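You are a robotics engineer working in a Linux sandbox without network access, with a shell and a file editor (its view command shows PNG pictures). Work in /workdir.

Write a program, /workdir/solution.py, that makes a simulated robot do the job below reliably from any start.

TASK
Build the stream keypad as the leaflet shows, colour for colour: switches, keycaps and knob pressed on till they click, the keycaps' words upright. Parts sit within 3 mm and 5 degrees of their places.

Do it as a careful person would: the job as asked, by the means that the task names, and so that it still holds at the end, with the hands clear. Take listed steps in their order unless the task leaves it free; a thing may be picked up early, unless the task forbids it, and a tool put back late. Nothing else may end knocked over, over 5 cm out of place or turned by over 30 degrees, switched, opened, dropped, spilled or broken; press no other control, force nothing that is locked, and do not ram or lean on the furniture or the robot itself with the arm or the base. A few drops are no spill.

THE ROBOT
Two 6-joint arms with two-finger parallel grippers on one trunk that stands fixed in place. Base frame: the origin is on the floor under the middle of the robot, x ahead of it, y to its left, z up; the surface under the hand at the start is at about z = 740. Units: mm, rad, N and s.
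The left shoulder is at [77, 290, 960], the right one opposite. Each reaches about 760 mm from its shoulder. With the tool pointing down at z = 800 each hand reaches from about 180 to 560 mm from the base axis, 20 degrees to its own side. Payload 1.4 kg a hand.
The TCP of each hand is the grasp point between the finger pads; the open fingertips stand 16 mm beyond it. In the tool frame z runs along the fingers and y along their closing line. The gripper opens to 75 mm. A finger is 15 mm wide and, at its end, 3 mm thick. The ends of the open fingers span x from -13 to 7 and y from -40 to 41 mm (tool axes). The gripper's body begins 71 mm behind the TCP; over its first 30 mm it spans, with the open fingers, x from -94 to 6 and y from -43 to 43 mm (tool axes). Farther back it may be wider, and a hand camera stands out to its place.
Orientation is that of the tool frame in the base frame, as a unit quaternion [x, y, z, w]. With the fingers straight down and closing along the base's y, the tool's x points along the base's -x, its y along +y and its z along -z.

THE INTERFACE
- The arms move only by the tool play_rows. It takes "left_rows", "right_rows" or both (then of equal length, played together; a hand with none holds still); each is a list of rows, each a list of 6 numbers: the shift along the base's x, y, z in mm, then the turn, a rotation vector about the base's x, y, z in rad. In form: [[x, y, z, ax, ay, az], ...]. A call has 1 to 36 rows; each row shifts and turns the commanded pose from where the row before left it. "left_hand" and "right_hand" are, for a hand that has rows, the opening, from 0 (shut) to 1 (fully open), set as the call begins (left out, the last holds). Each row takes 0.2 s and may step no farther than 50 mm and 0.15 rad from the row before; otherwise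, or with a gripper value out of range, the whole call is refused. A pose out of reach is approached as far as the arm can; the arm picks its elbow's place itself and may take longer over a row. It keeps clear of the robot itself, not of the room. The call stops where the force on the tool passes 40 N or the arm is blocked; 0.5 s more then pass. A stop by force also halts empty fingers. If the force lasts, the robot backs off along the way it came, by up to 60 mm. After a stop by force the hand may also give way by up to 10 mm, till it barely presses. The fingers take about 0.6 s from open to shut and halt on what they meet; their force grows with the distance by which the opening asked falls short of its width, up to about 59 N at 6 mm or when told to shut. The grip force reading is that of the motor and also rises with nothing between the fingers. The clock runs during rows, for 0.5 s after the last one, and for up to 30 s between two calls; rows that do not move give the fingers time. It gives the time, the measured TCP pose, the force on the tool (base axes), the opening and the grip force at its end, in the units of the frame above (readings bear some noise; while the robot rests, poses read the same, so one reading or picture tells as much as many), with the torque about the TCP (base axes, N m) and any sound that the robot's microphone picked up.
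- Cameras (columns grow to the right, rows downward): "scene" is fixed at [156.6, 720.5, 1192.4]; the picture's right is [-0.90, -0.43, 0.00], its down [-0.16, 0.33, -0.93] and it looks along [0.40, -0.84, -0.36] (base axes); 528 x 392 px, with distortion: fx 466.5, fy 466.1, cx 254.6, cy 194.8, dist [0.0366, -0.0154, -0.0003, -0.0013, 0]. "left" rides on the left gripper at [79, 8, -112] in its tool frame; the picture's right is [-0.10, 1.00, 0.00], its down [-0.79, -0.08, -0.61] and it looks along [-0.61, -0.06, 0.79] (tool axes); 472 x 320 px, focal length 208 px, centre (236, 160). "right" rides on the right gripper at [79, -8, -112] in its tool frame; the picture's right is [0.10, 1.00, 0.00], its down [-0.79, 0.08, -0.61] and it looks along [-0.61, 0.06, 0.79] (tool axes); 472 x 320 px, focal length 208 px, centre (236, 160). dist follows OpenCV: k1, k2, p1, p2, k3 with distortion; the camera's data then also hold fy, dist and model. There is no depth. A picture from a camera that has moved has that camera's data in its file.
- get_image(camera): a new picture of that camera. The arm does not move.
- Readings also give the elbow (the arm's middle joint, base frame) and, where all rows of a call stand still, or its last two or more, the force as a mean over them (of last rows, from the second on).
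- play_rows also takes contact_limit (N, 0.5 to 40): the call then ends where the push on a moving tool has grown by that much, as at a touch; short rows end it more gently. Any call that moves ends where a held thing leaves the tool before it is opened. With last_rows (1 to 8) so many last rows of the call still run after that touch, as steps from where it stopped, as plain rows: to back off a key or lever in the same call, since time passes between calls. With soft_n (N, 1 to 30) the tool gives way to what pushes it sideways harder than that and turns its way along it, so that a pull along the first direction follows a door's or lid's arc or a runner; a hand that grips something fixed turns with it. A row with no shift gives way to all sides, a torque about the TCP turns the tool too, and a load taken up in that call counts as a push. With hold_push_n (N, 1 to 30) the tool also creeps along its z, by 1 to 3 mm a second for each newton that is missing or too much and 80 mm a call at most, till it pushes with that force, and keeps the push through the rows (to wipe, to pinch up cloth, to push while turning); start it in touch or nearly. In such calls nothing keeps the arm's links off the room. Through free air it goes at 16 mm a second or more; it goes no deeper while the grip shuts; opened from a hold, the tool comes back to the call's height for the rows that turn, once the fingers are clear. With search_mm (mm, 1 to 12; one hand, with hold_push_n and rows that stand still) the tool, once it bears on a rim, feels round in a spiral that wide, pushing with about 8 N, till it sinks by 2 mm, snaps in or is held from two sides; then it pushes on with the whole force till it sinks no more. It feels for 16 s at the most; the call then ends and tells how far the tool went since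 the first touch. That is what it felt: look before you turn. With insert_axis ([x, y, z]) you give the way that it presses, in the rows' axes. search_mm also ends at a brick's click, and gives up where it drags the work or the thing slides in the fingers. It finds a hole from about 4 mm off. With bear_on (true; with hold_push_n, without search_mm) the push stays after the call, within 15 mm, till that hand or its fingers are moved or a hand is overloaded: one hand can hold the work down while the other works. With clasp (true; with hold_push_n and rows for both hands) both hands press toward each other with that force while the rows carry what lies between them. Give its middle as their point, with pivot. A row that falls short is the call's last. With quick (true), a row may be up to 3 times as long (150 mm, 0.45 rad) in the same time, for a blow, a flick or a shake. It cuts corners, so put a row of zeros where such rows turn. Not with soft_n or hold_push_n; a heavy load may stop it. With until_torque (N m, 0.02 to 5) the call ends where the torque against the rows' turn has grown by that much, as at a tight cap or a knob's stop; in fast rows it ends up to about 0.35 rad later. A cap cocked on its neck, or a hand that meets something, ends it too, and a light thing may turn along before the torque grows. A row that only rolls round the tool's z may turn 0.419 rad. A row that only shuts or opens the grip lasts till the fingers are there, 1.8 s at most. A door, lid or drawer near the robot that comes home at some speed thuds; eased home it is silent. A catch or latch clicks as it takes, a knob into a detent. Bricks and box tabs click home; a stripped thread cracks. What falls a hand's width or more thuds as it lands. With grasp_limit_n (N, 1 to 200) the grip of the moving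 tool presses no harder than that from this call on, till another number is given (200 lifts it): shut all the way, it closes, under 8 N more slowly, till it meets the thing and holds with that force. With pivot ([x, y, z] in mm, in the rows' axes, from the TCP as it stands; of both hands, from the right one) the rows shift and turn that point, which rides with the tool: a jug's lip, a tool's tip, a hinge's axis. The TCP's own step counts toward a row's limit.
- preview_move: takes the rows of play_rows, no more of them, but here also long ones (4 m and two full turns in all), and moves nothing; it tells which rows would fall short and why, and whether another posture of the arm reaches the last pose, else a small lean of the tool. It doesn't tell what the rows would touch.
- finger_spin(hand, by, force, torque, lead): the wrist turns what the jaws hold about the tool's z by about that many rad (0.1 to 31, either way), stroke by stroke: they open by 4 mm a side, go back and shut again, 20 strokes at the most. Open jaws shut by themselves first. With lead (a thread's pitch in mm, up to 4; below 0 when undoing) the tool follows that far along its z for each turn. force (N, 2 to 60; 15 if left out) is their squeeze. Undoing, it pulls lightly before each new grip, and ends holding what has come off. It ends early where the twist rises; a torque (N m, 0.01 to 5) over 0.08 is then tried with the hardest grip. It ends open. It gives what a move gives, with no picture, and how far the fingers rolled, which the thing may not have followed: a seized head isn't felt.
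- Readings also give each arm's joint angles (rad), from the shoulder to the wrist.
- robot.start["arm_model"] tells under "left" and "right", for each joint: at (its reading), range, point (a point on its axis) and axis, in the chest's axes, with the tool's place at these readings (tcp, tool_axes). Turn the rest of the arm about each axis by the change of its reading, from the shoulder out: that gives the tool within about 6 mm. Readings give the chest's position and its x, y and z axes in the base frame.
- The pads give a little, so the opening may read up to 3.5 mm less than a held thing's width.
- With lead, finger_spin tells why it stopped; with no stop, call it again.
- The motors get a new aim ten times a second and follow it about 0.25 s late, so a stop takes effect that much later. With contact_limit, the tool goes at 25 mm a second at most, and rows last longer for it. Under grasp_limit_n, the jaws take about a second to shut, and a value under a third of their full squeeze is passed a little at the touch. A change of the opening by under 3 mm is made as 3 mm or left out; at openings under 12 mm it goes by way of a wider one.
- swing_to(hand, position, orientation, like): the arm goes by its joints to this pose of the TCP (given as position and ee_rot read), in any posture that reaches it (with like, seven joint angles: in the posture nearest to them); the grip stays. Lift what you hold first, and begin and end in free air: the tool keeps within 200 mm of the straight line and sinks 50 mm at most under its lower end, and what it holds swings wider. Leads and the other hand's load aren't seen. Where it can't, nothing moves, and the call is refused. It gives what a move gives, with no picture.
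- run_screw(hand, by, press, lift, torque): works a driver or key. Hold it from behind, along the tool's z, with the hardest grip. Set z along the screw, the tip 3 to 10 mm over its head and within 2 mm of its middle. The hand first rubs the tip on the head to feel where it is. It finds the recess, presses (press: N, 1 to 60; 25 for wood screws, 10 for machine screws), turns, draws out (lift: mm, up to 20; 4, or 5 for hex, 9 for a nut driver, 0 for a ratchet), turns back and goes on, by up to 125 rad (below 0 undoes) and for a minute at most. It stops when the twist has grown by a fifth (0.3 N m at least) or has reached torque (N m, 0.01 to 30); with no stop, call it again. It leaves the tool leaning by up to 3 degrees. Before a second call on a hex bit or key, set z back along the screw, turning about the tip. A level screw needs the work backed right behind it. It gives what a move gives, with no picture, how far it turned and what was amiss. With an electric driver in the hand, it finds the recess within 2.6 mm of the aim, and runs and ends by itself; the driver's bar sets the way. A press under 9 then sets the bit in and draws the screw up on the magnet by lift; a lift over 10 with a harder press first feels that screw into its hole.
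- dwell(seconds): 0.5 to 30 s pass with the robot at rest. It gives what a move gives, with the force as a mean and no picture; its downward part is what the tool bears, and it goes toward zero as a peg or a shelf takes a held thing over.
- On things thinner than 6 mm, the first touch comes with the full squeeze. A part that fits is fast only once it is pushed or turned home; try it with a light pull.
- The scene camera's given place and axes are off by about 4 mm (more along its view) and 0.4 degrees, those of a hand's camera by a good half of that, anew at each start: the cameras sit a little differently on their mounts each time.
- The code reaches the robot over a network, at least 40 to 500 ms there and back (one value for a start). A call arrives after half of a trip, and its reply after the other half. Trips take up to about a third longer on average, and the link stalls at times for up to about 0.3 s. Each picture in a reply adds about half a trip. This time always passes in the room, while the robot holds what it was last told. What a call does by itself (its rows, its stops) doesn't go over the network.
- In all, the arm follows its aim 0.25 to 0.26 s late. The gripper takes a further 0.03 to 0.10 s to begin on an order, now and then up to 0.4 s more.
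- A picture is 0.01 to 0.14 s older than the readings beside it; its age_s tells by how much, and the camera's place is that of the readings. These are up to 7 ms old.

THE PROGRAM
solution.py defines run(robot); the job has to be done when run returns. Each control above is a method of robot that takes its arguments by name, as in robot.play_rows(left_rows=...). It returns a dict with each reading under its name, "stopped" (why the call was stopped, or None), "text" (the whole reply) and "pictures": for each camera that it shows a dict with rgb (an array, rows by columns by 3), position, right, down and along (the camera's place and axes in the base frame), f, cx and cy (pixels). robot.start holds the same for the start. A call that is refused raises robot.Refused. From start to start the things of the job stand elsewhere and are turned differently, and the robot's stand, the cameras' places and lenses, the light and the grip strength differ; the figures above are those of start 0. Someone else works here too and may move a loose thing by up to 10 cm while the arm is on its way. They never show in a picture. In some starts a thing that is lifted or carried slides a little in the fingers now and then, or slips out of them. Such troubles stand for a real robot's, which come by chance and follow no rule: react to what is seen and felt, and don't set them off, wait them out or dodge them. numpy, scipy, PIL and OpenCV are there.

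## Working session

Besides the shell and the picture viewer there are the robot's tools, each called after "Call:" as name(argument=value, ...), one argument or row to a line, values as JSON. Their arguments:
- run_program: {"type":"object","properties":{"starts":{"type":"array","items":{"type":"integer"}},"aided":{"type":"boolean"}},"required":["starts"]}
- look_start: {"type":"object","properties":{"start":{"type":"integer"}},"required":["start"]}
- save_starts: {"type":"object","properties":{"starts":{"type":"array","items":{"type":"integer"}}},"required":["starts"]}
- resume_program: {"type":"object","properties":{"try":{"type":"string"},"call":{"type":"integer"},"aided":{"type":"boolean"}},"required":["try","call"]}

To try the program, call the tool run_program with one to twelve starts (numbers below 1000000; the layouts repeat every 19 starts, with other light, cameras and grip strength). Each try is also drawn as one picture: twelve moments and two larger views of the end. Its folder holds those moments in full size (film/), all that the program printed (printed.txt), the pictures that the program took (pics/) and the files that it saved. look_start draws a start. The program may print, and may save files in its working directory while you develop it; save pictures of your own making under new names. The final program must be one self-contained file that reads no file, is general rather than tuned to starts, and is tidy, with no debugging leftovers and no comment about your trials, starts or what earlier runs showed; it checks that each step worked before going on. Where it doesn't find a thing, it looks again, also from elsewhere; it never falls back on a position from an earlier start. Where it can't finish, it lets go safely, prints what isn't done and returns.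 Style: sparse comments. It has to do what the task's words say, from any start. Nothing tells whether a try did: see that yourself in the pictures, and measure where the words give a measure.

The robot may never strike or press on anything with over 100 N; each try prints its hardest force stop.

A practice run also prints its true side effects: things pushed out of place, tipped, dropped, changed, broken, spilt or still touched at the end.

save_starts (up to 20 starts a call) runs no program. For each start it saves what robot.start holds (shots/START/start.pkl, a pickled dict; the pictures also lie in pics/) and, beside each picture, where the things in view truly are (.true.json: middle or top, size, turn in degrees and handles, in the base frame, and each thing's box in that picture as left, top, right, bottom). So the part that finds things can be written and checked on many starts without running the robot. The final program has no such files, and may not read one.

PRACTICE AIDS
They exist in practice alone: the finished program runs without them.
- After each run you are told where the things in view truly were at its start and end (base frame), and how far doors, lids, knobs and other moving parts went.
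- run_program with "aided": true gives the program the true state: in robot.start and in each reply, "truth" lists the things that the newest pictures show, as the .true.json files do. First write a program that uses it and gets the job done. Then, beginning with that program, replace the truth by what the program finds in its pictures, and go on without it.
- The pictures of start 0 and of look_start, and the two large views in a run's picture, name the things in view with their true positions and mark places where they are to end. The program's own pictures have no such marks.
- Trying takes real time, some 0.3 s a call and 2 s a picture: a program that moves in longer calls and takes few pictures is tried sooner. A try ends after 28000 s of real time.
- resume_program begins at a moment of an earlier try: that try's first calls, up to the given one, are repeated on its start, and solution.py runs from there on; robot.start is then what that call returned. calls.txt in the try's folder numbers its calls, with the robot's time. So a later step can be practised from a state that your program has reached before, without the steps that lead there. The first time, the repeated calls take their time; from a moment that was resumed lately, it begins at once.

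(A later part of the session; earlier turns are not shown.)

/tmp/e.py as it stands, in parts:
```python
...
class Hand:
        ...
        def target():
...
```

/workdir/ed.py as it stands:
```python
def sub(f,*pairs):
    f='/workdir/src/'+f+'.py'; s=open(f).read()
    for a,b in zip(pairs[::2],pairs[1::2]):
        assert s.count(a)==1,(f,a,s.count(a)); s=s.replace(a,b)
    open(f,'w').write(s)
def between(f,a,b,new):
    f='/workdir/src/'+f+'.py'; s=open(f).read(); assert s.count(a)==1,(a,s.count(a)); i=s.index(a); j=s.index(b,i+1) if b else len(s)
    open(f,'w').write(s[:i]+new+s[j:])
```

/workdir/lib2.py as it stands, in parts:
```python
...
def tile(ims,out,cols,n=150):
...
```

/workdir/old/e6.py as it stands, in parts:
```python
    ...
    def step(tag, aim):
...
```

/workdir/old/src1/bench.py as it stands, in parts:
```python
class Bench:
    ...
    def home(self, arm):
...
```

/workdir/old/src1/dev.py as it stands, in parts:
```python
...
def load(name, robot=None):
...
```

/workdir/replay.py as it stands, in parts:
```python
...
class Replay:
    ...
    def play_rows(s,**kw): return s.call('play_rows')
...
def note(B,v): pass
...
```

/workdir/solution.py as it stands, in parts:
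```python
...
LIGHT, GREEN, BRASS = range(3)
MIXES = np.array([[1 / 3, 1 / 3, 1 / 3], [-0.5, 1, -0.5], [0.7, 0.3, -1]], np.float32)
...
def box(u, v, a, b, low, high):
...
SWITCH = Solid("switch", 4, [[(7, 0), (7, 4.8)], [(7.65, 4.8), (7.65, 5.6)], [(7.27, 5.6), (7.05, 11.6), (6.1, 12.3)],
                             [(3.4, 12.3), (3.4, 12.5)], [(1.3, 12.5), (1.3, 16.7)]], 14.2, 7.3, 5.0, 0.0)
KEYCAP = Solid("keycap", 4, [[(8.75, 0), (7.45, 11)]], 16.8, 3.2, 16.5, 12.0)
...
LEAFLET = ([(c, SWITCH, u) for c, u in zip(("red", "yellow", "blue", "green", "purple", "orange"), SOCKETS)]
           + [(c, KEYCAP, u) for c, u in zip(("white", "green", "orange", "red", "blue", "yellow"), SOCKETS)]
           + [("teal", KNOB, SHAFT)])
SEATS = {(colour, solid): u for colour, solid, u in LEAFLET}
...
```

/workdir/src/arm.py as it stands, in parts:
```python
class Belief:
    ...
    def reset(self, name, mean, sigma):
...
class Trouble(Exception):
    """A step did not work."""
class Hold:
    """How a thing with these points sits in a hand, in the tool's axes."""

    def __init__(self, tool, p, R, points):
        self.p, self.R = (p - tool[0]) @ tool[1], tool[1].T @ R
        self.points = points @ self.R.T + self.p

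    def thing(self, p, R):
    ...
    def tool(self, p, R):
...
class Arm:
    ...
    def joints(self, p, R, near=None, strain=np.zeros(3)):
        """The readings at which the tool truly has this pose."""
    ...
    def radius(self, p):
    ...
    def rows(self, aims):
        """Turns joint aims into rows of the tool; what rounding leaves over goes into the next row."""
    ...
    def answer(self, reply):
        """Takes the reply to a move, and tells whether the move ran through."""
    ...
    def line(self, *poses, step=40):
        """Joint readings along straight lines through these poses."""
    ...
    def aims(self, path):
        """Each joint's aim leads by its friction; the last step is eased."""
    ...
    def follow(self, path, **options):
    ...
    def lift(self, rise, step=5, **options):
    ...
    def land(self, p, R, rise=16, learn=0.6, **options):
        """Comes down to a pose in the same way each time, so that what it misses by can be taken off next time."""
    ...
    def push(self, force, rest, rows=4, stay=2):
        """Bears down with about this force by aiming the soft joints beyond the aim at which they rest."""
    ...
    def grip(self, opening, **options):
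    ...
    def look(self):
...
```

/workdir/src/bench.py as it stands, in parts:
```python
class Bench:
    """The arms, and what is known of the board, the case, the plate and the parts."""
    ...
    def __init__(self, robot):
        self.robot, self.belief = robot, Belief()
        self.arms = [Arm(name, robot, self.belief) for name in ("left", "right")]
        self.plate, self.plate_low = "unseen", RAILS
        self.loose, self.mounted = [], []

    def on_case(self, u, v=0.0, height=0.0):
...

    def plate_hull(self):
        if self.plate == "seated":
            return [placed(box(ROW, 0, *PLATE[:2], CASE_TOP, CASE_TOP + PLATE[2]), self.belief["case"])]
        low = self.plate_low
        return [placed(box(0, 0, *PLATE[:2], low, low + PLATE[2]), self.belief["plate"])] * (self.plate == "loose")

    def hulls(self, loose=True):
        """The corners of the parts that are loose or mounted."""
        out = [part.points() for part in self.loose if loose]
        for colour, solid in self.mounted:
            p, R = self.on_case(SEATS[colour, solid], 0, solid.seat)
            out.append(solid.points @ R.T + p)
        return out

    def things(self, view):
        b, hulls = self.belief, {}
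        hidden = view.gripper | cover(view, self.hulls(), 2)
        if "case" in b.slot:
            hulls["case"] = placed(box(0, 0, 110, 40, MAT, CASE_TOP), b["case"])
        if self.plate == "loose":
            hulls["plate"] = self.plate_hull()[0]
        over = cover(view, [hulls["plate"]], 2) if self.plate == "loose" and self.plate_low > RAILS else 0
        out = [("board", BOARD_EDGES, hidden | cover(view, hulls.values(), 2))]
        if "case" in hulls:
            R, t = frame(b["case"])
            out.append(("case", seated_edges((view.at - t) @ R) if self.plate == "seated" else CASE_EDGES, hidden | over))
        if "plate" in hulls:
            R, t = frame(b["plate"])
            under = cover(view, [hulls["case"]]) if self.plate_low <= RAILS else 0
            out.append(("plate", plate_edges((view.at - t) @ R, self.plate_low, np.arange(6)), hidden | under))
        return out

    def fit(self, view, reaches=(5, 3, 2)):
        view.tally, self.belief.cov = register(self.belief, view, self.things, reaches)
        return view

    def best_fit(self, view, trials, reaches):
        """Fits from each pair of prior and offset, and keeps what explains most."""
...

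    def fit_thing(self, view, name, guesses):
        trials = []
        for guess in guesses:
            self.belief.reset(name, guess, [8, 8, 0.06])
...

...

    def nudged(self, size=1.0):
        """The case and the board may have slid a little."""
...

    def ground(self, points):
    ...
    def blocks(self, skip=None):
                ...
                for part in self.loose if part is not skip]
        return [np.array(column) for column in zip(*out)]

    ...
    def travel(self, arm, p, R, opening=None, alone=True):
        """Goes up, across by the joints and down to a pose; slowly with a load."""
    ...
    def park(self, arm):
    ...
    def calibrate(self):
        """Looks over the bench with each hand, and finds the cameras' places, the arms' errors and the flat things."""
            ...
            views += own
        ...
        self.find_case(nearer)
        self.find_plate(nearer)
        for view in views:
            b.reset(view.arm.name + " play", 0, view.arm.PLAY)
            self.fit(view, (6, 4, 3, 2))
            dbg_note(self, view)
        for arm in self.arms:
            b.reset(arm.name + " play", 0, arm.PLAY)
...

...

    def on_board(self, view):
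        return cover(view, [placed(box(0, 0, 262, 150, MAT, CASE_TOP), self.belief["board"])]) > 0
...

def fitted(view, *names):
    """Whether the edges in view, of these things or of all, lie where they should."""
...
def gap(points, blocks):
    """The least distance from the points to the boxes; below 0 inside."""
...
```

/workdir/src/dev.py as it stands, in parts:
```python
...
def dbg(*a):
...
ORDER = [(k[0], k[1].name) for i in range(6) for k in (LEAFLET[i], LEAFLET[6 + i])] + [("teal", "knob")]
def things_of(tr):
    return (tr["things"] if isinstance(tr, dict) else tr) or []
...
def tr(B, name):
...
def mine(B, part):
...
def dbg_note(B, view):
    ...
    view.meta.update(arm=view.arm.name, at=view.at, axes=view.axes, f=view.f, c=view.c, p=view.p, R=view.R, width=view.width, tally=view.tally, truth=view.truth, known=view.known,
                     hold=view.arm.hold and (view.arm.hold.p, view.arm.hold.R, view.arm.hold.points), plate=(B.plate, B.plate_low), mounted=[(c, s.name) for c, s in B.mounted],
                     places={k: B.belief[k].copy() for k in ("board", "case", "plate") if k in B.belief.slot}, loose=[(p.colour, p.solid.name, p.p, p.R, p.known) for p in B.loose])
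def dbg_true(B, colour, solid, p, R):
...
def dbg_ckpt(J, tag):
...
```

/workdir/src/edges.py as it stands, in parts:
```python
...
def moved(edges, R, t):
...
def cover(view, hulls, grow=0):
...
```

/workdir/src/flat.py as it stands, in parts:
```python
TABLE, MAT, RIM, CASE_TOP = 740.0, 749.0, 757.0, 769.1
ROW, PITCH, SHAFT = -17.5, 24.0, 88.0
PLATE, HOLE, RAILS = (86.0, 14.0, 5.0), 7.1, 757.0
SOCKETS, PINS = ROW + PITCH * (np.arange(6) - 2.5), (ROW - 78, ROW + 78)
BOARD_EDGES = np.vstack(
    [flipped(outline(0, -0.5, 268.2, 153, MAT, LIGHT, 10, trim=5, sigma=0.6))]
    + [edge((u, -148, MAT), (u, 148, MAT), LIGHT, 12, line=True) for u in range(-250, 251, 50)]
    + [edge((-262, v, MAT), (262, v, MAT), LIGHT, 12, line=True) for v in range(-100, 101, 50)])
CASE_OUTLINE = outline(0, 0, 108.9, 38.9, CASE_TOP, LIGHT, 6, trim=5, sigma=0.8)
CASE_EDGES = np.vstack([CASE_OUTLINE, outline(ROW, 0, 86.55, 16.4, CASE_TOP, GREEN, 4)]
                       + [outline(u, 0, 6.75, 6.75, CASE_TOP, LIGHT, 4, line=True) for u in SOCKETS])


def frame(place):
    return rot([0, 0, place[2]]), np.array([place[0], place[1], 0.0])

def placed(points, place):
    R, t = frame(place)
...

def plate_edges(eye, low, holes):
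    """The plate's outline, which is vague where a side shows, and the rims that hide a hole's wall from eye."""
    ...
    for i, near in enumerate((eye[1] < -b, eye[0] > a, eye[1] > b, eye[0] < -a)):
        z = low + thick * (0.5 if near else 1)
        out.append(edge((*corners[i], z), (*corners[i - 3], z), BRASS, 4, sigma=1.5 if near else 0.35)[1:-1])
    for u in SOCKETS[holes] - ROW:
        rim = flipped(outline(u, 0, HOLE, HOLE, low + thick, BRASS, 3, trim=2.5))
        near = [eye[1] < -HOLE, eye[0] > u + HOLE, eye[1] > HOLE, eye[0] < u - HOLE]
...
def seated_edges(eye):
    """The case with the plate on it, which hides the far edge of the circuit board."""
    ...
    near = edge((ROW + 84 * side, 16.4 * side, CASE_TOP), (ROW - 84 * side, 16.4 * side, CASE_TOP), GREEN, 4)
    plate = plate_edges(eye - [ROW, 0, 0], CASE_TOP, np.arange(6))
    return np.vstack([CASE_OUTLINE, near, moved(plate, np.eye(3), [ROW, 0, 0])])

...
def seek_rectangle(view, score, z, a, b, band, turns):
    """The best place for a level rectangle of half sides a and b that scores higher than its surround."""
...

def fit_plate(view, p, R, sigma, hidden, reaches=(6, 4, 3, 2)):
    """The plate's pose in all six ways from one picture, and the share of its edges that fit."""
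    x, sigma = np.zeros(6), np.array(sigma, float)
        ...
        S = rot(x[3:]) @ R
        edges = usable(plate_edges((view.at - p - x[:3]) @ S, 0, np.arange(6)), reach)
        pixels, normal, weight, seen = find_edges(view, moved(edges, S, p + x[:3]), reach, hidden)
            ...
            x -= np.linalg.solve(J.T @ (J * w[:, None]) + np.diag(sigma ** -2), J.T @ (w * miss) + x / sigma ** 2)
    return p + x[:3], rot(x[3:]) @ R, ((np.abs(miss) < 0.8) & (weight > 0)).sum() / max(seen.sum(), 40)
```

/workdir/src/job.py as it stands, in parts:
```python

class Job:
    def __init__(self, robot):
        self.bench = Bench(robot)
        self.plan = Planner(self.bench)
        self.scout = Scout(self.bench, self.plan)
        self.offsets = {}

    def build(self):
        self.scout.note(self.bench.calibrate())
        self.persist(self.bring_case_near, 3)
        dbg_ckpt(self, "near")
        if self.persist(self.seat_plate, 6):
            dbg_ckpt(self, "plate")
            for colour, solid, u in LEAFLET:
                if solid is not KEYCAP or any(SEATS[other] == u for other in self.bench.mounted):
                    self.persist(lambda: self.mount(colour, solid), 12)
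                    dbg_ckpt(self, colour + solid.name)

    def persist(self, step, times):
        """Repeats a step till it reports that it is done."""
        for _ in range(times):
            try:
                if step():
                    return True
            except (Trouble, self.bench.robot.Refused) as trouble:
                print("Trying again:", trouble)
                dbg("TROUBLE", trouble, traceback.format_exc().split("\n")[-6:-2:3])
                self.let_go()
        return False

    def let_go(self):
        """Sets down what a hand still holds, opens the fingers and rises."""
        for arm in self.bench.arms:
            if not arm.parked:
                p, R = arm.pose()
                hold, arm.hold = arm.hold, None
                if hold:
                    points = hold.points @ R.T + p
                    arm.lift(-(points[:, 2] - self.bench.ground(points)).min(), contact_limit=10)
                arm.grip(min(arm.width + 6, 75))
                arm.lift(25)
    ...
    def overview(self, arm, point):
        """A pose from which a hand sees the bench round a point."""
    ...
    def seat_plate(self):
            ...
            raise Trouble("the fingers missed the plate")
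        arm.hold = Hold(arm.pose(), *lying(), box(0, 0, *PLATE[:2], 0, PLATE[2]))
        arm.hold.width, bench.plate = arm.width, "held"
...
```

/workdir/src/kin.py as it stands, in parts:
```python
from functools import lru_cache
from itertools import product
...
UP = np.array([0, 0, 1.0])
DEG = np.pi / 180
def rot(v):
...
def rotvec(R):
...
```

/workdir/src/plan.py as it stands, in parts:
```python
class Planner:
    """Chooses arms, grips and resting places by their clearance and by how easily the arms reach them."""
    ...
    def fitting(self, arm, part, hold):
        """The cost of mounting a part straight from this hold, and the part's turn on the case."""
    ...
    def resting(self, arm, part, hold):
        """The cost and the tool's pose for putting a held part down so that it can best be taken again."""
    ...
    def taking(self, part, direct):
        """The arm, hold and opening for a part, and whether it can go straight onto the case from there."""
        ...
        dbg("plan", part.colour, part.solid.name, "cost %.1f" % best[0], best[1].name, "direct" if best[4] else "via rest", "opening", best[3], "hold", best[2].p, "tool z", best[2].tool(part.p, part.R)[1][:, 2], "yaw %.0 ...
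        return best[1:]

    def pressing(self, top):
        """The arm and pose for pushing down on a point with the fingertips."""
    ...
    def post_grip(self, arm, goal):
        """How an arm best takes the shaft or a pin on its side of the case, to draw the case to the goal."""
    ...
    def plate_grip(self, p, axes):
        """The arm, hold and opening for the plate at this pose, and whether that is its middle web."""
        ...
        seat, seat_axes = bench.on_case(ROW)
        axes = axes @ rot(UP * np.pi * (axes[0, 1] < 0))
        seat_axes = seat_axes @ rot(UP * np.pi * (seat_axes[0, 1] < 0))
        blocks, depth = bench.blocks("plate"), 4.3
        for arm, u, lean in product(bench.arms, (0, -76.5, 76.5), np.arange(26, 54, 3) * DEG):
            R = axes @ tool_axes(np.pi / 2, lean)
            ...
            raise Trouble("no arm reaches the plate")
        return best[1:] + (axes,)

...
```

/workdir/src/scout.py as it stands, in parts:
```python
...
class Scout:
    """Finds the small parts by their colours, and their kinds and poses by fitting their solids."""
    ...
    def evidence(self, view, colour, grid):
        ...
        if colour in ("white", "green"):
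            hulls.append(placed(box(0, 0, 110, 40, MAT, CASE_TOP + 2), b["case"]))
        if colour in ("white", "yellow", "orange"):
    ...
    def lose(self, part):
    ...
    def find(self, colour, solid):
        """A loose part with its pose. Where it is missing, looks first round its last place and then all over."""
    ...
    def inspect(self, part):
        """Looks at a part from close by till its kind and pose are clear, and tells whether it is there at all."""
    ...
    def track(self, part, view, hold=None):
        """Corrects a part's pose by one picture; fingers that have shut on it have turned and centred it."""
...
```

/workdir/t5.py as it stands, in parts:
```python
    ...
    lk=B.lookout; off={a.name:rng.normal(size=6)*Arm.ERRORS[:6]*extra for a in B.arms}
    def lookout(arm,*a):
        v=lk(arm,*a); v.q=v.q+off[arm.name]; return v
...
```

```bash
cd /workdir && cat lg.py | head -20; python3 - <<'E'
import pickle,numpy as np
np.set_printoptions(precision=2,suppress=True,linewidth=200)
L=pickle.load(open('runs/039_start12/log.pkl','rb'))['log']
for i in list(range(23,30))+list(range(41,47)):
    n,kw,r=L[i-1]
    print(i,n,len(kw.get('left_rows',[])),np.sum(kw.get('left_rows',[[0]*6]),0)[:3],r.get('left_position'),r.get('left_joint angles'),r.get('left_force'),r.get('stopped'),r['text'][:0])
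print(L[44][2]['text'][:900])
s=pickle.load(open('shots/12/start.pkl','rb')); print(s['arm_model']['left']['range'])
E
```

```text
import pickle,sys,glob,numpy as np
np.set_printoptions(precision=1,suppress=True,linewidth=200)
L=pickle.load(open(glob.glob(f'runs/{sys.argv[1]}*/log.pkl')[0],'rb'))['log']
n0=int(open(glob.glob(f'runs/{sys.argv[1]}*/out.txt')[0]).read().split('RESUME ')[1].split()[0]) if 'RESUME ' in open(glob.glob(f'runs/{sys.argv[1]}*/out.txt')[0]).read() else 0
a,b=int(sys.argv[2]),int(sys.argv[3])
for i,(n,kw,r) in enumerate(L,n0+1):
    if not a<=i<=b: continue
    if n=='get_image': print(i,'img',r.get('heard','')); continue
    for h in ('left','right'):
        if h+'_rows' in kw or kw.get('hand')==h:
            rows=np.array(kw.get(h+'_rows',np.zeros((1,6))))
            print(i,h[0],len(rows),rows.sum(0)*[1,1,1,57,57,57],{k:round(v,2) for k,v in kw.items() if 'rows' not in k} or '','->',r[h+'_position'],'F',r[h+'_force'],'w',r[h+'_gripper_width'],'q',r[h+'_joint angles'],r['stopped'] or '',r.get('heard',''))
23 get_image 0 [0 0 0] None None None None 
24 play_rows 0 [0 0 0] [259.4, 382.2, 942.0] [-0.323, -0.059, 0.0, 2.032, 1.154, 1.576, -0.318] [1.2, 0.8, 0.9] None 
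25 play_rows 17 [ 386.1 -265.3 -141.8] [639.1, 119.3, 805.5] [0.297, 1.232, 0.0, 0.63, 0.74, 1.557, 0.028] [-6.7, 2.2, 0.2] None 
26 play_rows 3 [ 4.5 12.5 11. ] [648.9, 127.0, 823.7] [0.281, 1.232, 0.0, 0.571, 0.768, 1.557, 0.016] [-7.9, 2.4, 0.4] None 
27 play_rows 3 [ -3.2 -11.6 -10.6] [644.0, 122.1, 808.5] [0.291, 1.255, 0.0, 0.579, 0.761, 1.56, 0.028] [2.4, -0.1, 1.0] None 
28 play_rows 3 [ 8.9 -3.4 44.2] [649.2, 120.8, 829.8] [0.29, 1.21, 0.0, 0.597, 0.749, 1.557, 0.017] [3.7, -0.8, -0.8] None 
29 play_rows 4 [0. 0. 0.] [649.2, 120.7, 830.0] [0.291, 1.21, 0.0, 0.599, 0.747, 1.557, 0.017] [2.0, -0.5, -2.3] None 
41 play_rows 13 [-0.4 -0.1 -1.2] [647.3, 121.6, 795.9] [0.29, 1.237, 0.0, 0.67, 0.66, 1.56, 0.023] [-1.9, 0.6, 1.0] None 
42 get_image 0 [0 0 0] None None None None 
43 play_rows 11 [-0.5  0.9 -1.7] [644.9, 123.9, 794.8] [0.286, 1.26, 0.0, 0.621, 0.71, 1.55, 0.019] [5.3, -1.7, 6.9] None 
44 get_image 0 [0 0 0] None None None None 
45 play_rows 11 [  0.8  -0.1 -12.1] [650.2, 121.8, 794.7] [0.288, 1.246, 0.0, 0.66, 0.653, 1.559, 0.023] [2.5, -1.6, 9.3] None 
46 play_rows 4 [0. 0. 0.] [653.2, 127.5, 794.5] [0.281, 1.243, 0.0, 0.674, 0.637, 1.564, 0.016] [3.3, -0.4, 8.6] None 
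time: 76.3
left_position: [650.2, 121.8, 794.7]
left_ee_rot: [0.129, 0.949, -0.05, 0.283]
left_force: [2.5, -1.6, 9.3]
left_ft_torque: [0.16, 0.19, 0.1]
left_gripper_width: 24.2
left_gripper_force: 0.1
left_joint angles: [0.288, 1.246, 0.0, 0.66, 0.653, 1.559, 0.023]
left_elbow: [318.9, 222.8, 1044.1]
right_position: [269.6, -375.9, 945.0]
right_ee_rot: [-0.019, 1.0, -0.005, 0.018]
right_force: [0.1, 0.5, -0.1]
right_ft_torque: [0.01, -0.04, -0.02]
right_gripper_width: 74.9
right_gripper_force: 0.0
right_joint angles: [-0.286, -0.056, 0.0, 2.012, 1.147, 1.569, -0.325]
right_elbow: [64.9, -301.1, 1224.1]
left joints allow a turn about the tool's z of: [2.094, -2.094]
chest position: [-0.3, 0.1, 960.1]
chest axes: [[1.0, 0.0, 0.0003], [0.0, 1.0, 0.0], [-0.0003, 0.0, 1.0]]
[[-2.58309, 3.01942], [-1.53589, 2.05949], [0.0, 0.0], [0.03491, 3.05433], [-1.53589, 1.53589], [0.03491, 3.10669], [-2.05949, 2.05949]]
```

View /workdir/runs/039_start12/film.png

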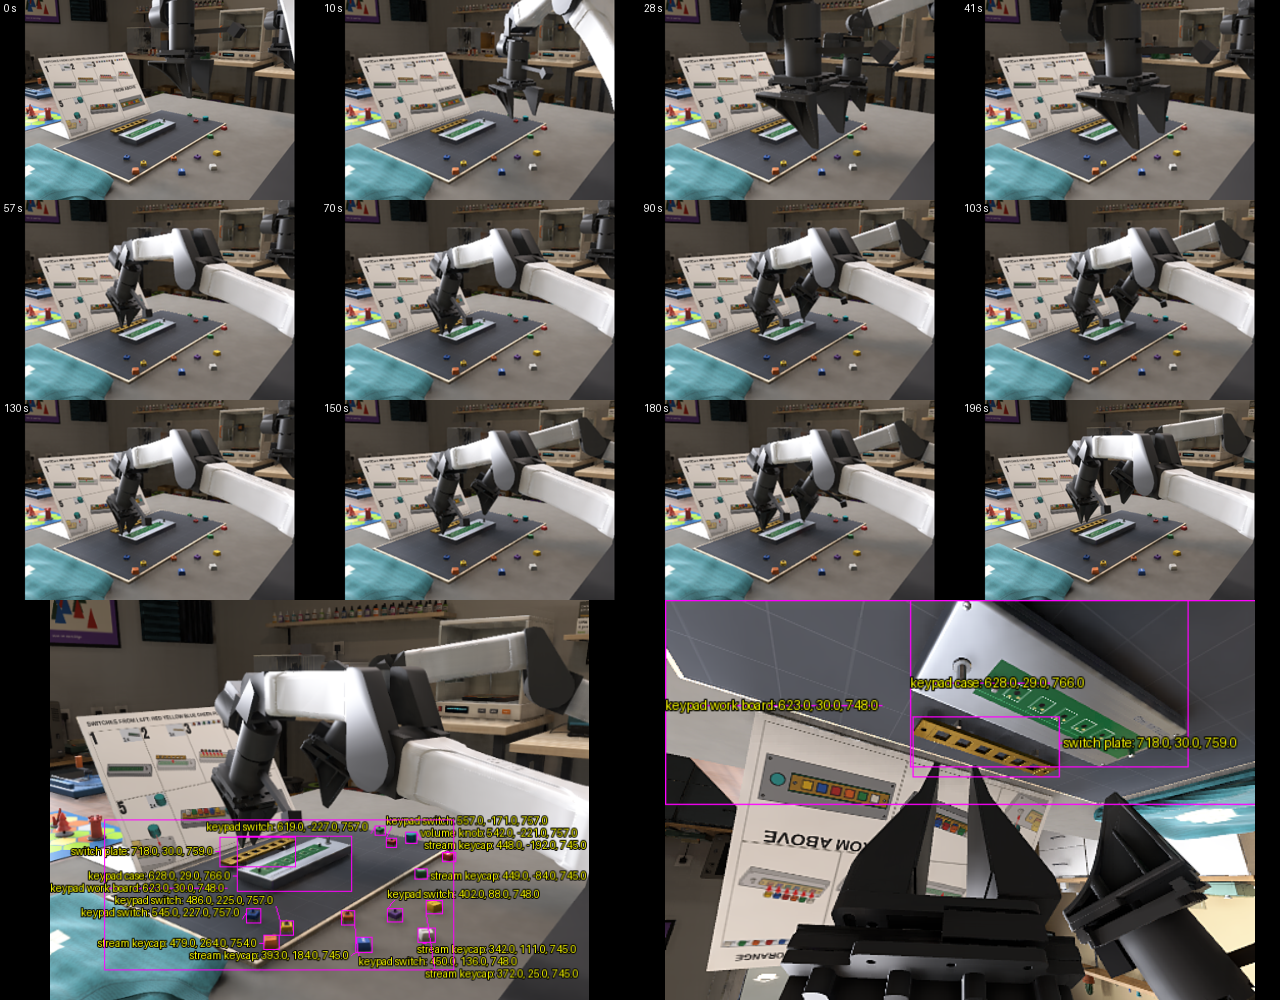

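```bash
cd /workdir && python3 - <<'E'
from ed import *
sub('flat','''def fit_plate(view, p, R, sigma, hidden, reaches=(6, 4, 3, 2)):
    """The plate's pose in all six ways from one picture, and the share of its edges that fit."""''','''def fit_plate(view, p, R, sigma, hidden, reaches=(6, 4, 3, 2)):
    """The share of the plate's edges that fit one picture, and its pose in all six ways."""''',
'''    return p + x[:3], rot(x[3:]) @ R, ((np.abs(miss) < 0.8) & (weight > 0)).sum() / max(seen.sum(), 40)''','''    return ((np.abs(miss) < 0.8) & (weight > 0)).sum() / (seen.sum() + 15), p + x[:3], rot(x[3:]) @ R''',
'''def frame(place):''','''PLATE_BOX = box(0, 0, *PLATE[:2], 0, PLATE[2])


def frame(place):''','''for u in SOCKETS])


PLATE_BOX''','''for u in SOCKETS])
PLATE_BOX''','''def plate_edges(eye, low, holes):''','def plate_edges(eye):','z = low + thick * (0.5','z = thick * (0.5','SOCKETS[holes] - ROW','SOCKETS - ROW','low + thick, BRASS','thick, BRASS',
'''    plate = plate_edges(eye - [ROW, 0, 0], CASE_TOP, np.arange(6))
    return np.vstack([CASE_OUTLINE, near, moved(plate, np.eye(3), [ROW, 0, 0])])''','''    seat = [ROW, 0, CASE_TOP]
    return np.vstack([CASE_OUTLINE, near, moved(plate_edges(eye - seat), np.eye(3), seat)])''','plate_edges((view.at - p - x[:3]) @ S, 0, np.arange(6))','plate_edges((view.at - p - x[:3]) @ S)')
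between('bench','    def plate_hull','    def hulls','''    def case_hull(self):
        return [placed(box(0, 0, 110, 40, MAT, CASE_TOP), self.belief["case"])] if "case" in self.belief.slot else []

    def plate_hull(self):
        pose = self.on_case(ROW) if self.seated else self.plate
        return [PLATE_BOX @ pose[1].T + pose[0]] if pose else []

''')
between('bench','    def things','    def fit(self','''    def things(self, view):
        hidden = view.gripper | cover(view, self.hulls(), 2)
        out = [("board", BOARD_EDGES, hidden | cover(view, self.case_hull() + self.plate_hull(), 2))]
        if self.case_hull():
            R, t = frame(self.belief["case"])
            over = cover(view, self.plate_hull(), 2) if self.plate and self.plate[0][2] > RAILS + 3 else 0
            out.append(("case", seated_edges((view.at - t) @ R) if self.seated else CASE_EDGES, hidden | over))
        return out

''')
between('bench','    def fit_thing','    def look','')
between('bench','    def on_board','def fitted','''    def on_board(self, view, margin=-6):
        return cover(view, [placed(box(0, 0, 268 + margin, 156 + margin, MAT, CASE_TOP), self.belief["board"])]) > 0

    def find_case(self, view):
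        b, inside, light = self.belief, self.on_board(view), view.image.mean(2)
        mat = np.median(light[inside & (view.gripper == 0)])
        pale = np.clip((view.image[..., 1] - 1.3 * mat) / (0.2 * mat), -1, 1) * inside
        _, (x, y, turn) = seek_rectangle(view, pale, CASE_TOP, 109, 39, 10, np.arange(0, 180, 2) * DEG)
        trials = []
        for t, u in product((turn, turn - np.pi), (-7, 0, 7)):
            b.reset("case", (x + u * np.cos(t), y + u * np.sin(t), t), [8, 8, 0.06])
            trials.append((b.mean.copy(), 0))
        self.best_fit(view, trials, (6, 4, 3, 2))

    def plate_fit(self, view, p, R, shift, turn, askew):
        hidden = view.gripper | cover(view, self.hulls(), 2) | cover(view, self.case_hull() * int(p[2] < CASE_TOP - 8))
        return fit_plate(view, p, R, [shift, shift, *((3, 0.06, 0.06) if askew else (0.05, 0.001, 0.001)), turn], hidden)

    def find_plate(self, view, levels, margin=-6):
        """Seeks the plate lying level at these heights, and else aslant."""
        brass = np.clip((view.image @ MIXES[BRASS] - 45) / 15, -1, 1) * self.on_board(view, margin)
        brass, guesses = cv2.morphologyEx(brass.astype(np.float32), cv2.MORPH_CLOSE, np.ones((9, 9))), []
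        for level in levels:
            _, place = seek_rectangle(view, brass, level + 4, *PLATE[:2], 12, np.arange(-180, 0, 3) * DEG)
            guesses += [(placed([u, 0, level], place), frame(place)[0]) for u in range(-32, 33, 8)]
        fits = [(*self.plate_fit(view, *guess, 8, 0.06, askew), askew) for guess in guesses for askew in {False, len(levels) > 1}]
        share, p, R, self.askew = max(fits, key=lambda fit: fit[0] - 0.12 * fit[3])
        self.plate = (p, R) if share > 0.4 else None
        dbg("find plate %.2f" % share, p, rotvec(R) / DEG, self.askew, tr(self, "switch plate"))

    def seek_plate(self, near):
        """Looks for the plate from several places."""
        for shift, arm in product(([0, 0, 0], [-50, 70, 0], [-50, -70, 0]), sorted(self.arms, key=lambda arm: arm.radius(near))):
            if not self.plate:
                self.find_plate(self.overview(near + shift, arm), (TABLE, MAT, RAILS, CASE_TOP, CASE_TOP + 6), 40)
        if not self.plate:
            raise Trouble("the plate is not to be seen")

    def track_plate(self, view):
        share, p, R = self.plate_fit(view, *self.plate, 3, 0.03, self.askew)
        dbg("  plate %.2f" % share, p - self.plate[0], rotvec(R @ self.plate[1].T) / DEG, view.tally)
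        self.plate = (p, R) if share > 0.3 else None
        if not self.plate:
            raise Trouble("the plate is no longer where it was")


''')
sub('bench','''        self.plate, self.plate_low = "unseen", RAILS
''','''        self.plate, self.askew, self.seated = None, False, False
''','''        if self.plate == "loose":
            level.append(("plate", 0, 0, *PLATE[:2], self.plate_low, self.plate_low + PLATE[2]))
        if self.plate == "seated":
''','''        if self.seated:
''','''        return [np.array(column) for column in zip(*out)]''','''        if self.plate and skip != "plate":
            out.append((self.plate_hull()[0].mean(0), self.plate[1], (*PLATE[:2], PLATE[2] / 2)))
        return [np.array(column) for column in zip(*out)]''','''        self.find_plate(nearer)
        for view in views:
            b.reset(view.arm.name + " play", 0, view.arm.PLAY)
            self.fit(view, (6, 4, 3, 2))
            dbg_note(self, view)
''','''        self.find_plate(nearer, [RAILS])
        for view in views:
            b.reset(view.arm.name + " play", 0, view.arm.PLAY)
            self.fit(view, (6, 4, 3, 2))
            dbg_note(self, view)
        self.find_plate(nearer, [RAILS])
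''','''    def nudged(self''','''    def check_case(self, view):
        """Finds the case again if this picture shows that it has moved."""
        if not fitted(view, "case"):
            self.find_case(self.overview(self.on_case(0)[0] + 30 * UP, view.arm))
            raise Trouble("the case is no longer where it was")

    def nudged(self''')
sub('scout','''hulls.append(placed(box(0, 0, 110, 40, MAT, CASE_TOP + 2), b["case"]))''','hulls += bench.case_hull()')
sub('dev','plate=(B.plate, B.plate_low)','plate=(B.plate, B.seated)','("board", "case", "plate") if','("board", "case") if')
sub('arm','''    def __init__(self, tool, p, R, points):
        self.p, self.R = (p - tool[0]) @ tool[1], tool[1].T @ R
''','''    def __init__(self, tool, p, R, points, width=0.0, part=None):
        self.p, self.R, self.width, self.part = (p - tool[0]) @ tool[1], tool[1].T @ R, width, part
''')
sub('plan','''        blocks, depth = bench.blocks("plate"), 4.3
''','''        blocks, depth = bench.blocks("plate"), 4.3
''','box(0, 0, *PLATE[:2], 0, PLATE[2])','PLATE_BOX','''        axes = axes @ rot(UP * np.pi * (axes[0, 1] < 0))
        seat_axes = seat_axes @ rot(UP * np.pi * (seat_axes[0, 1] < 0))
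''','''        seat_axes = facing(seat_axes)
''','return best[1:] + (axes,)','return best[1:]')
sub('flat','''def placed(points''','''def facing(axes):
    """Of a thing's two like turns, the one whose y points away from the robot."""
    return axes @ rot(UP * np.pi * (axes[0, 1] < 0))


def placed(points''')
open('src/job.py','w').write('''

class Job:
    def __init__(self, robot):
        self.bench = Bench(robot)
        self.plan = Planner(self.bench)
        self.scout = Scout(self.bench, self.plan)
        self.offsets, self.unclicked, self.plate_near = {}, [], None

    def build(self):
        bench = self.bench
        self.scout.note(bench.calibrate())
        dbg_ckpt(self, "start")
        self.go_on()

    def go_on(self):
        bench = self.bench
        if not bench.seated:
            self.persist(self.bring_case_near, 4)
            dbg_ckpt(self, "near")
        if bench.seated or self.persist(self.seat_plate, 10):
            dbg_ckpt(self, "plate")
            for colour, solid, u in LEAFLET:
                ready = solid is not KEYCAP or any(SEATS[other] == u for other in bench.mounted)
                if ready and (colour, solid) not in bench.mounted:
                    self.persist(lambda: self.mount(colour, solid), 14)
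                    dbg_ckpt(self, colour + solid.name)
        for arm in bench.arms:
            bench.park(arm)

    def persist(self, step, times):
        """Repeats a step till it reports that it is done."""
        for _ in range(times):
            try:
                if step():
                    return True
            except (Trouble, self.bench.robot.Refused) as trouble:
                print("Trying again:", trouble)
                dbg("TROUBLE", trouble, traceback.format_exc().split("\\n")[-6:-2:3])
                for arm in self.bench.arms:
                    self.let_go(arm)
        return False

    def let_go(self, arm):
        """Sets down what a hand still holds, opens the fingers and rises."""
        failures = Trouble, self.bench.robot.Refused
        with suppress(*failures):
            if arm.hold and arm.hold.part:
                arm.lift(25)
                return self.put_down(arm, arm.hold.part)
        with suppress(*failures):
            if arm.hold:
                p, R = arm.pose()
                points = arm.hold.points @ R.T + p
                arm.lift(-(points[:, 2] - self.bench.ground(points)).min(), contact_limit=8)
        arm.hold = None
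        with suppress(*failures):
            if not arm.parked:
                arm.grip(min(arm.width + 6, 75))
                arm.lift(25)

    def come_down(self, arm, target, heights, seen, opening=None, alone=True):
        """Travels over a pose and lands at falling heights, looking each time, till the arm lands where it aims."""
        p, R = target()
        self.bench.travel(arm, p + (heights[0] + 18) * UP, R, opening, alone)
        seen(self.bench.look(arm, (8, 5, 3, 2)))
        for i, height in enumerate(heights + heights[-1:] * 3):
            p, R = target()
            if not arm.land(p + height * UP, R):
                raise Trouble("the %s hand was stopped on its way down" % arm.name)
            seen(self.bench.look(arm))
            miss = arm.pose()[0] - target()[0] - height * UP
            dbg("  hover", height, miss, arm.force)
            if i + 1 >= len(heights) and np.abs(miss).max() < 0.9 + 0.3 * (i + 1 - len(heights)):
                break

    def sweep(self, goal):
        """The boxes that the case passes through on its way to a place."""
        places = np.linspace(self.bench.belief["case"], goal, 8)
        return [np.array([placed(UP * MAT, place) for place in places]),
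                np.array([frame(place)[0] for place in places]), np.tile([110, 40, 30], (8, 1))]

    def in_the_way(self, goal):
        return [part for part in self.bench.loose if gap(part.points(), self.sweep(goal)) < 14]

    def bring_case_near(self):
        """Draws the case to the board's front rim, where the arms reach it well enough to press the parts home."""
        bench = self.bench
        board, case = bench.belief["board"].copy(), bench.belief["case"].copy()
        turn = board[2] + np.pi * round((case[2] - board[2]) / np.pi)
        goals = [np.r_[placed([u, -106, 0], board)[:2], turn] for u in range(-140, 141, 20)]
        goal = min(goals, key=lambda goal: len(self.in_the_way(goal)) + abs(placed([ROW, 0, 0], goal)[1]) / 50
                   + abs(goal[1] - case[1]) / 150)
        dbg("case goal", goal, "from", case, [(p.colour, p.p) for p in self.in_the_way(goal)])
        if case[0] < goal[0] + 25:
            return True
        self.plan.reserved = [self.sweep(goal)]
        for _ in range(12):
            if not self.in_the_way(goal):
                self.scout.note([bench.overview(frame(goal)[1] + [30, 0, MAT])])
                if not self.in_the_way(goal):
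                    break
            self.persist(lambda: self.set_aside(self.in_the_way(goal)[0]), 1)
        else:
            return False
        self.plan.reserved = []
        self.drag_case(goal)
        return bench.belief["case"][0] < goal[0] + 25

    def set_aside(self, part):
        if self.scout.inspect(part):
            self.put_down(self.take(part, False)[0], part)

    def drag_case(self, goal):
        bench = self.bench
        holds = [self.plan.post_grip(arm, goal) for arm in bench.arms]
        for arm, hold in zip(bench.arms, holds):
            self.come_down(arm, lambda: hold.tool(*bench.on_case(0)), [18, 12], bench.check_case, 24, arm is bench.arms[0])
            arm.land(*hold.tool(*bench.on_case(0)))
            arm.grip(0)
            dbg("post", arm.width, arm.pose()[0] - hold.tool(*bench.on_case(0))[0], arm.force)
            if not 1 < arm.width < 8:
                raise Trouble("the %s hand missed its post on the case" % arm.name)
        before, case = [arm.pose()[0] for arm in bench.arms], bench.belief["case"].copy()
        steps = np.linspace(case, goal, 25)[1:]
        paths = [arm.line(*(hold.tool(placed(UP * (CASE_TOP + 1), place), frame(place)[0]) for place in steps))
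                 for arm, hold in zip(bench.arms, holds)]
        reply = bench.robot.play_rows(**{arm.name + "_rows": arm.rows(arm.aims(path)) for arm, path in zip(bench.arms, paths)})
        for arm in bench.arms:
            arm.answer(reply)
        shift = np.mean([arm.pose()[0] - p for arm, p in zip(bench.arms, before)], 0)
        dbg("dragged", shift, [(a.width, a.force, a.pose()[0] - h.tool(placed(UP * CASE_TOP, goal), frame(goal)[0])[0]) for a, h in zip(bench.arms, holds)])
        bench.belief.reset("case", np.r_[case[:2] + shift[:2], goal[2]], [6, 6, 0.05])
        bench.nudged(3)
        for arm in bench.arms:
            arm.grip(24)
            arm.lift(40)
        for arm in bench.arms:
            bench.check_case(bench.overview(bench.on_case(0)[0], arm))
            dbg("after drag", bench.belief["case"], bench.belief["board"], tr(bench, "keypad case"), tr(bench, "keypad work board"))

    def plate_gaps(self, p, R):
        """How far each end of the plate is from its seat, in the case's axes."""
        seat, axes = self.bench.on_case(ROW)
        return np.array([(p - seat + (facing(R) - facing(axes))[:, 0] * u) @ axes for u in (-78, 78)])

    def seat_plate(self):
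        bench = self.bench
        if not bench.plate:
            bench.seek_plate(placed([0, 60, MAT], bench.belief["board"]) if self.plate_near is None else self.plate_near)
        if bench.plate[0][2] > CASE_TOP - 4 and self.plate_is_seated():
            return True
        bench.plate, self.plate_near = (bench.plate[0], facing(bench.plate[1])), bench.plate[0]
        arm, hold, opening, middle = self.plan.plate_grip(*bench.plate)
        self.come_down(arm, lambda: hold.tool(*bench.plate), [12, 9], bench.track_plate, opening)
        arm.land(*hold.tool(*bench.plate))
        arm.grip(0)
        dbg("plate gripped", arm.width, arm.pose()[0] - hold.tool(*bench.plate)[0], arm.force, tr(bench, "switch plate"))
        if not opening - 16 < arm.width < opening - 8:
            raise Trouble("the fingers missed the plate")
        bench.track_plate(bench.look(arm))
        arm.hold, bench.plate = Hold(arm.pose(), *bench.plate, PLATE_BOX, arm.width), None
        try:
            arm.lift(14)
            self.plate_onto_pins(arm) if middle else self.plate_nearer(arm)
            pose, arm.hold = arm.hold.thing(*arm.pose()), None
        finally:
            self.plate_near = np.r_[arm.pose()[0][:2], MAT]
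        arm.grip(opening)
        arm.lift(30)
        bench.nudged()
        if middle:
            bench.plate = pose
            return self.plate_is_seated()
        bench.seek_plate(pose[0])
        return False

    def plate_is_seated(self):
        bench = self.bench
        bench.askew = True
        bench.track_plate(bench.overview(bench.on_case(ROW)[0]))
        gaps = self.plate_gaps(*bench.plate)
        dbg("plate gaps", gaps.ravel(), tr(bench, "switch plate"), tr(bench, "keypad case"))
        if np.abs(gaps).max() < 2.8:
            bench.plate, bench.seated = None, True
        return bench.seated

    def watch_plate(self, view):
        arm, hidden = view.arm, cv2.dilate(view.fingers, None, iterations=3)
        share, p, R = fit_plate(view, *arm.hold.thing(view.p, view.R), [1, 1, 1, 0.05, 0.05, 0.05], hidden)
        if share > 0.3:
            arm.hold = Hold((view.p, view.R), p, R, PLATE_BOX, arm.hold.width)
        dbg("  held plate", arm.hold.p, "%.2f" % share, "gaps", self.plate_gaps(p, R).ravel(), tr(self.bench, "switch plate"))

    def plate_nearer(self, arm):
        """Lays the plate, held by its end, on the mat behind the case."""
        bench = self.bench
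        self.watch_plate(bench.look(arm))
        p, R = arm.pose()
        centre, blocks = arm.hold.thing(p, R)[0], bench.blocks()
        shifts = [np.array([bench.on_case(0)[0][0] + 80 - centre[0], arm.side * y, 0]) for y in (40, 20, 0, -20, -40, 60)]
        points = (np.mgrid[-1:1.1:0.1, -1:1.1:1, 0:1].reshape(3, -1).T * PLATE) @ arm.hold.thing(p, R)[1].T + [*centre[:2], MAT + 2]
        shift = max(shifts, key=lambda shift: min(gap(points + shift, blocks), 12))
        arm.follow(arm.line((p + shift, R), step=8))
        self.watch_plate(bench.look(arm))
        arm.lift(MAT - arm.hold.thing(*arm.pose())[0][2], 3)
        dbg("laid", arm.force, arm.pose()[0], tr(bench, "switch plate"))

    def plate_onto_pins(self, arm):
        bench = self.bench

        def over(height=0.0):
            p, R = bench.on_case(ROW, 0, height)
            return arm.hold.tool(p, facing(R))

        for _ in range(5):
            self.come_down(arm, over, [16, 12, 11], self.watch_plate)
            arm.land(*over(1), learn=0)
            rest = arm.aim
            arm.push(4, rest)
            self.watch_plate(bench.look(arm))
            if np.abs(self.plate_gaps(*arm.hold.thing(*arm.pose()))).max() < 3.5:
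                return
            arm.push(0, rest, stay=0)
            arm.lift(14)

    def mount(self, colour, solid):
        part = self.scout.find(colour, solid)
        arm, direct = self.take(part, True)
        try:
            legible = solid is not KEYCAP or part.word[0] > part.word[1:].max() + 0.7
            if direct and legible and self.fit_on(arm, part):
                return True
            if arm.hold:
                self.put_down(arm, part)
        finally:
            self.scout.last[colour] = arm.pose()[0]
        return False

    def take(self, part, direct):
        bench, solid = self.bench, part.solid
        arm, hold, opening, direct = self.plan.taking(part, direct)
        part.tries += 1
        self.come_down(arm, lambda: hold.tool(part.p, part.R), [24, 18], lambda view: self.scout.track(part, view), opening)
        p, R = hold.tool(part.p, part.R)
        arm.land(p, R, rise=20)
        dbg("  at part", arm.pose()[0] - p, arm.force)
        if np.linalg.norm(arm.pose()[0] - p) > 3.5 + 0.5 * part.tries:
            raise Trouble("the fingers did not get round the %s" % part)
        arm.grip(0)
        dbg("  gripped", arm.width, arm.force)
        if not solid.width - 2.5 < arm.width < solid.width + 1.6:
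            raise Trouble("the fingers missed the %s" % part)
        view = bench.look(arm)
        self.scout.track(part, view, hold)
        arm.hold = Hold((view.p, view.R), part.p, part.R, solid.points, arm.width, part)
        dbg("  hold", arm.hold.p, "planned", hold.p, "turn", rotvec(arm.hold.R @ hold.R.T) / DEG, view.tally)
        self.scout.lose(part)
        arm.lift(25, 4)
        return arm, direct

    def put_down(self, arm, part):
        bench = self.bench
        for _ in range(4):
            pose = self.plan.resting(arm, part, arm.hold)[1]
            if pose is None:
                raise Trouble("there is no place for the %s" % part)
            p, R = pose
            dbg("put", p, "tool z", R[:, 2], "part z", (R @ arm.hold.R)[:, 2])
            bench.travel(arm, p + 30 * UP, R)
            self.scout.note([bench.look(arm, (8, 5, 3, 2))], part)
            if gap(arm.hold.points @ R.T + p + 3 * UP, bench.blocks()) > 5:
                break
        arm.land(p + 8 * UP, R)
        arm.land(p - UP, R, learn=0)
        part.p, part.R = arm.hold.thing(*arm.pose())
        dbg("  put at", arm.pose()[0] - p, arm.force)
        bench.loose.append(part)
        arm.hold, part.tries = None, part.tries - 1
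        arm.grip(2 * part.solid.half + 8)
        arm.lift(25)

    def fit_on(self, arm, part):
        """Feels for the seat with light touches, and presses the part home once it has gone in."""
        bench, solid, u = self.bench, part.solid, SEATS[part.colour, part.solid]
        turn = self.plan.fitting(arm, part, arm.hold)[1]
        if turn is None:
            return False
        found = self.offsets.setdefault((arm.name, solid), [np.zeros(2)])
        aim = np.mean(found, 0)
        grid = np.moveaxis(np.mgrid[-6:6.1:0.25, -6:6.1:0.25], 0, -1)
        odds = (1 + (((grid - aim) / (0.7, 1.3)) ** 2).sum(-1) / 4) ** -3

        def over(offset, height):
            p, R = bench.on_case(u + offset[0], offset[1], height)
            return arm.hold.tool(p, R @ rot(UP * turn))

        def where():
            p, R = bench.on_case(u)
            return (arm.hold.thing(*arm.pose())[0] - p) @ R

        self.come_down(arm, lambda: over(aim, solid.entry), [12, 6], bench.check_case)
        drift, arm.heard = np.zeros(2), ""
        for _ in range(8):
            arm.land(*over(aim - drift, solid.entry - 2), learn=0)
            dbg("  landed", where(), arm.force)
            rest = arm.aim
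            arm.push(6, rest)
            bench.nudged(0.3)
            view = bench.look(arm)
            at = where()
            dbg("  touch", aim, at, arm.force, arm.width, view.tally, mine(bench, part), arm.heard)
            if arm.clicked() or at[2] < solid.entry - (0.8 if solid is KEYCAP else 2):
                rest = arm.aims([arm.q, arm.joints(*over(at, max(at[2] - 2, solid.seat + 1)))])[-1]
                self.press(arm, rest, (7, 13, 19))
                dbg("  pressed", where(), mine(bench, part))
                if arm.clicked() or min(at[2], where()[2]) < solid.entry - 3:
                    found.append(at[:2])
                    return self.finish(arm, part)
            drift += 0.5 * (at[:2] - aim)
            odds *= 1 - 0.9 / (1 + np.exp((np.abs(grid - at[:2]).max(-1) - 1.2) / 0.25))
            aim = grid.reshape(-1, 2)[cv2.blur(odds, (9, 9)).argmax()]
            arm.push(0, rest, stay=0)
            arm.lift(10)
            if arm.adrift:
                break
        part.tries += 1
        return False

    def press(self, arm, rest, forces):
        """Pushes harder step by step till something clicks, and eases off."""
        for force in forces:
            if not arm.clicked() and not arm.adrift:
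                arm.push(force, rest)
                dbg("  press", force, arm.force, arm.width, arm.heard)
        if not arm.adrift:
            arm.push(2, rest)

    def finish(self, arm, part):
        """Lets go of a part in its seat, and pushes it home with the fingertips if it has not clicked yet."""
        bench, solid, clicked = self.bench, part.solid, arm.clicked()
        arm.hold = None
        arm.grip(arm.width + 5)
        arm.lift(25)
        bench.nudged()
        bench.mounted.append((part.colour, solid))
        self.unclicked.append((part.colour, solid))
        bench.look(arm)
        if clicked or self.persist(lambda: self.thumb(part.colour, solid), 3):
            self.unclicked.pop()
        dbg("NO CLICK" if (part.colour, solid) in self.unclicked else "MOUNTED", part, arm.heard, mine(bench, part))
        return True

    def thumb(self, colour, solid):
        bench = self.bench
        top = SEATS[colour, solid], 0, solid.seat + (12.3 if solid is SWITCH else solid.height) + 1
        arm, p, R = self.plan.pressing(bench.on_case(*top)[0])
        hold = Hold((p, R), *bench.on_case(*top), np.zeros((1, 3)))
        self.come_down(arm, lambda: hold.tool(*bench.on_case(*top)), [12, 7], bench.check_case, 6.5)
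        arm.heard = ""
        arm.land(*hold.tool(*bench.on_case(*top)), learn=0)
        self.press(arm, arm.aim, (8, 14, 20, 25, 29, 33))
        arm.lift(25)
        bench.nudged()
        return arm.clicked()
''')
sub('kin','from functools','from contextlib import suppress\nfrom functools')
E
cat replay.py | head -40; cat t5.py; cat mk.sh
```

```text
from lib2 import *
class Replay:
    Refused=KeyError
    def __init__(s,run,noise=None):
        s.d=glob.glob(f'/workdir/runs/{run}')[0]; D=pickle.load(open(s.d+'/log.pkl','rb')); s.log=D['log']; s.M=D['metas']; s.n=0; s.metas=[]; s.truth=[]; s.known={}
        s.fs=[f for f in sorted(glob.glob(s.d+'/pics/*.png'),key=lambda f:int(f.split('/')[-1].split('_')[0])) if not f.split('/')[-1].startswith('000')]
        s.k=0; num=int(run.split('start')[1])
        s.start=pickle.load(open(s.d+'/start.pkl' if os.path.exists(s.d+'/start.pkl') else f'/workdir/shots/{num}/start.pkl','rb'))
    def call(s,name):
        n,kw,r=s.log[s.n]; s.n+=1; assert n==name,(n,name,s.n); return dict(r)
    def play_rows(s,**kw): return s.call('play_rows')
    def get_image(s,camera):
        r=s.call('get_image'); f=s.fs[s.k]; s.k+=1
        pic=dict(s.start['pictures'][camera]); pic['rgb']=cv2.imread(f)[:,:,::-1].copy(); r['pictures']={camera:pic}; return r
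def note(B,v): pass
import lib2; Arm.look=lib2._look; lib2.note=note
def lookouts(run):
    r=Replay(run); B=Bench(r); views=[]
    for arm in B.arms:
        own=[B.lookout(arm,*pose) for pose in B.LOOKOUTS]; arm.fit_mount(own); views+=own
    return B,views
from replay import *
import lib2
cnt=[0]; _reg=lib2.register
def reg(*a,**k): cnt[0]+=1; return _reg(*a,**k)
lib2.register=reg
extra=float(sys.argv[2]); reps=int(sys.argv[3])
for s in sys.argv[1].split(','):
  for rep in range(reps):
    r=Replay(s if '_' in s else '040_start'+s); B=Bench(r); rng=np.random.default_rng(rep)
    lk=B.lookout; off={a.name:rng.normal(size=6)*Arm.ERRORS[:6]*extra for a in B.arms}
    def lookout(arm,*a):
        v=lk(arm,*a); v.q=v.q+off[arm.name]; return v
    B.lookout=lookout; cnt[0]=0; t=time.time()
    V=B.calibrate(); T=r.M[0]['truth']; g=lambda n:np.array([*truth(T,n)[0]['centre'][:2],truth(T,n)[0]['yaw']*DEG])
    rel=lambda a,b:np.r_[(np.r_[a[:2]-b[:2],0]@frame(b)[0])[:2],wrap(a[2]-b[2])/DEG]
    sh=lambda n:np.sum([v.tally[n] for v in V],0)
    print(s,cnt[0],'%.1fs'%(time.time()-t),' '.join('%.2f'%(sh(n)[1]/sh(n)[0]) for n in ('board','case','plate')),'min %.2f'%min(v.tally['board'][1]/v.tally['board'][0] for v in V if v.tally['board'][0]>40),
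      rel(B.belief['case'],B.belief['board'])-rel(g('keypad case'),g('keypad work board')),rel(B.belief['plate'],B.belief['board'])-rel(g('switch plate'),g('keypad work board')), np.round(np.r_[B.belief['left'][:6],B.belief['right'][:6]]*100).astype(int) if extra==0 else '')
#!/bin/bash
cd /workdir; cat x1.py $1 > /tmp/e.py; ./build.sh /tmp/e.py
```

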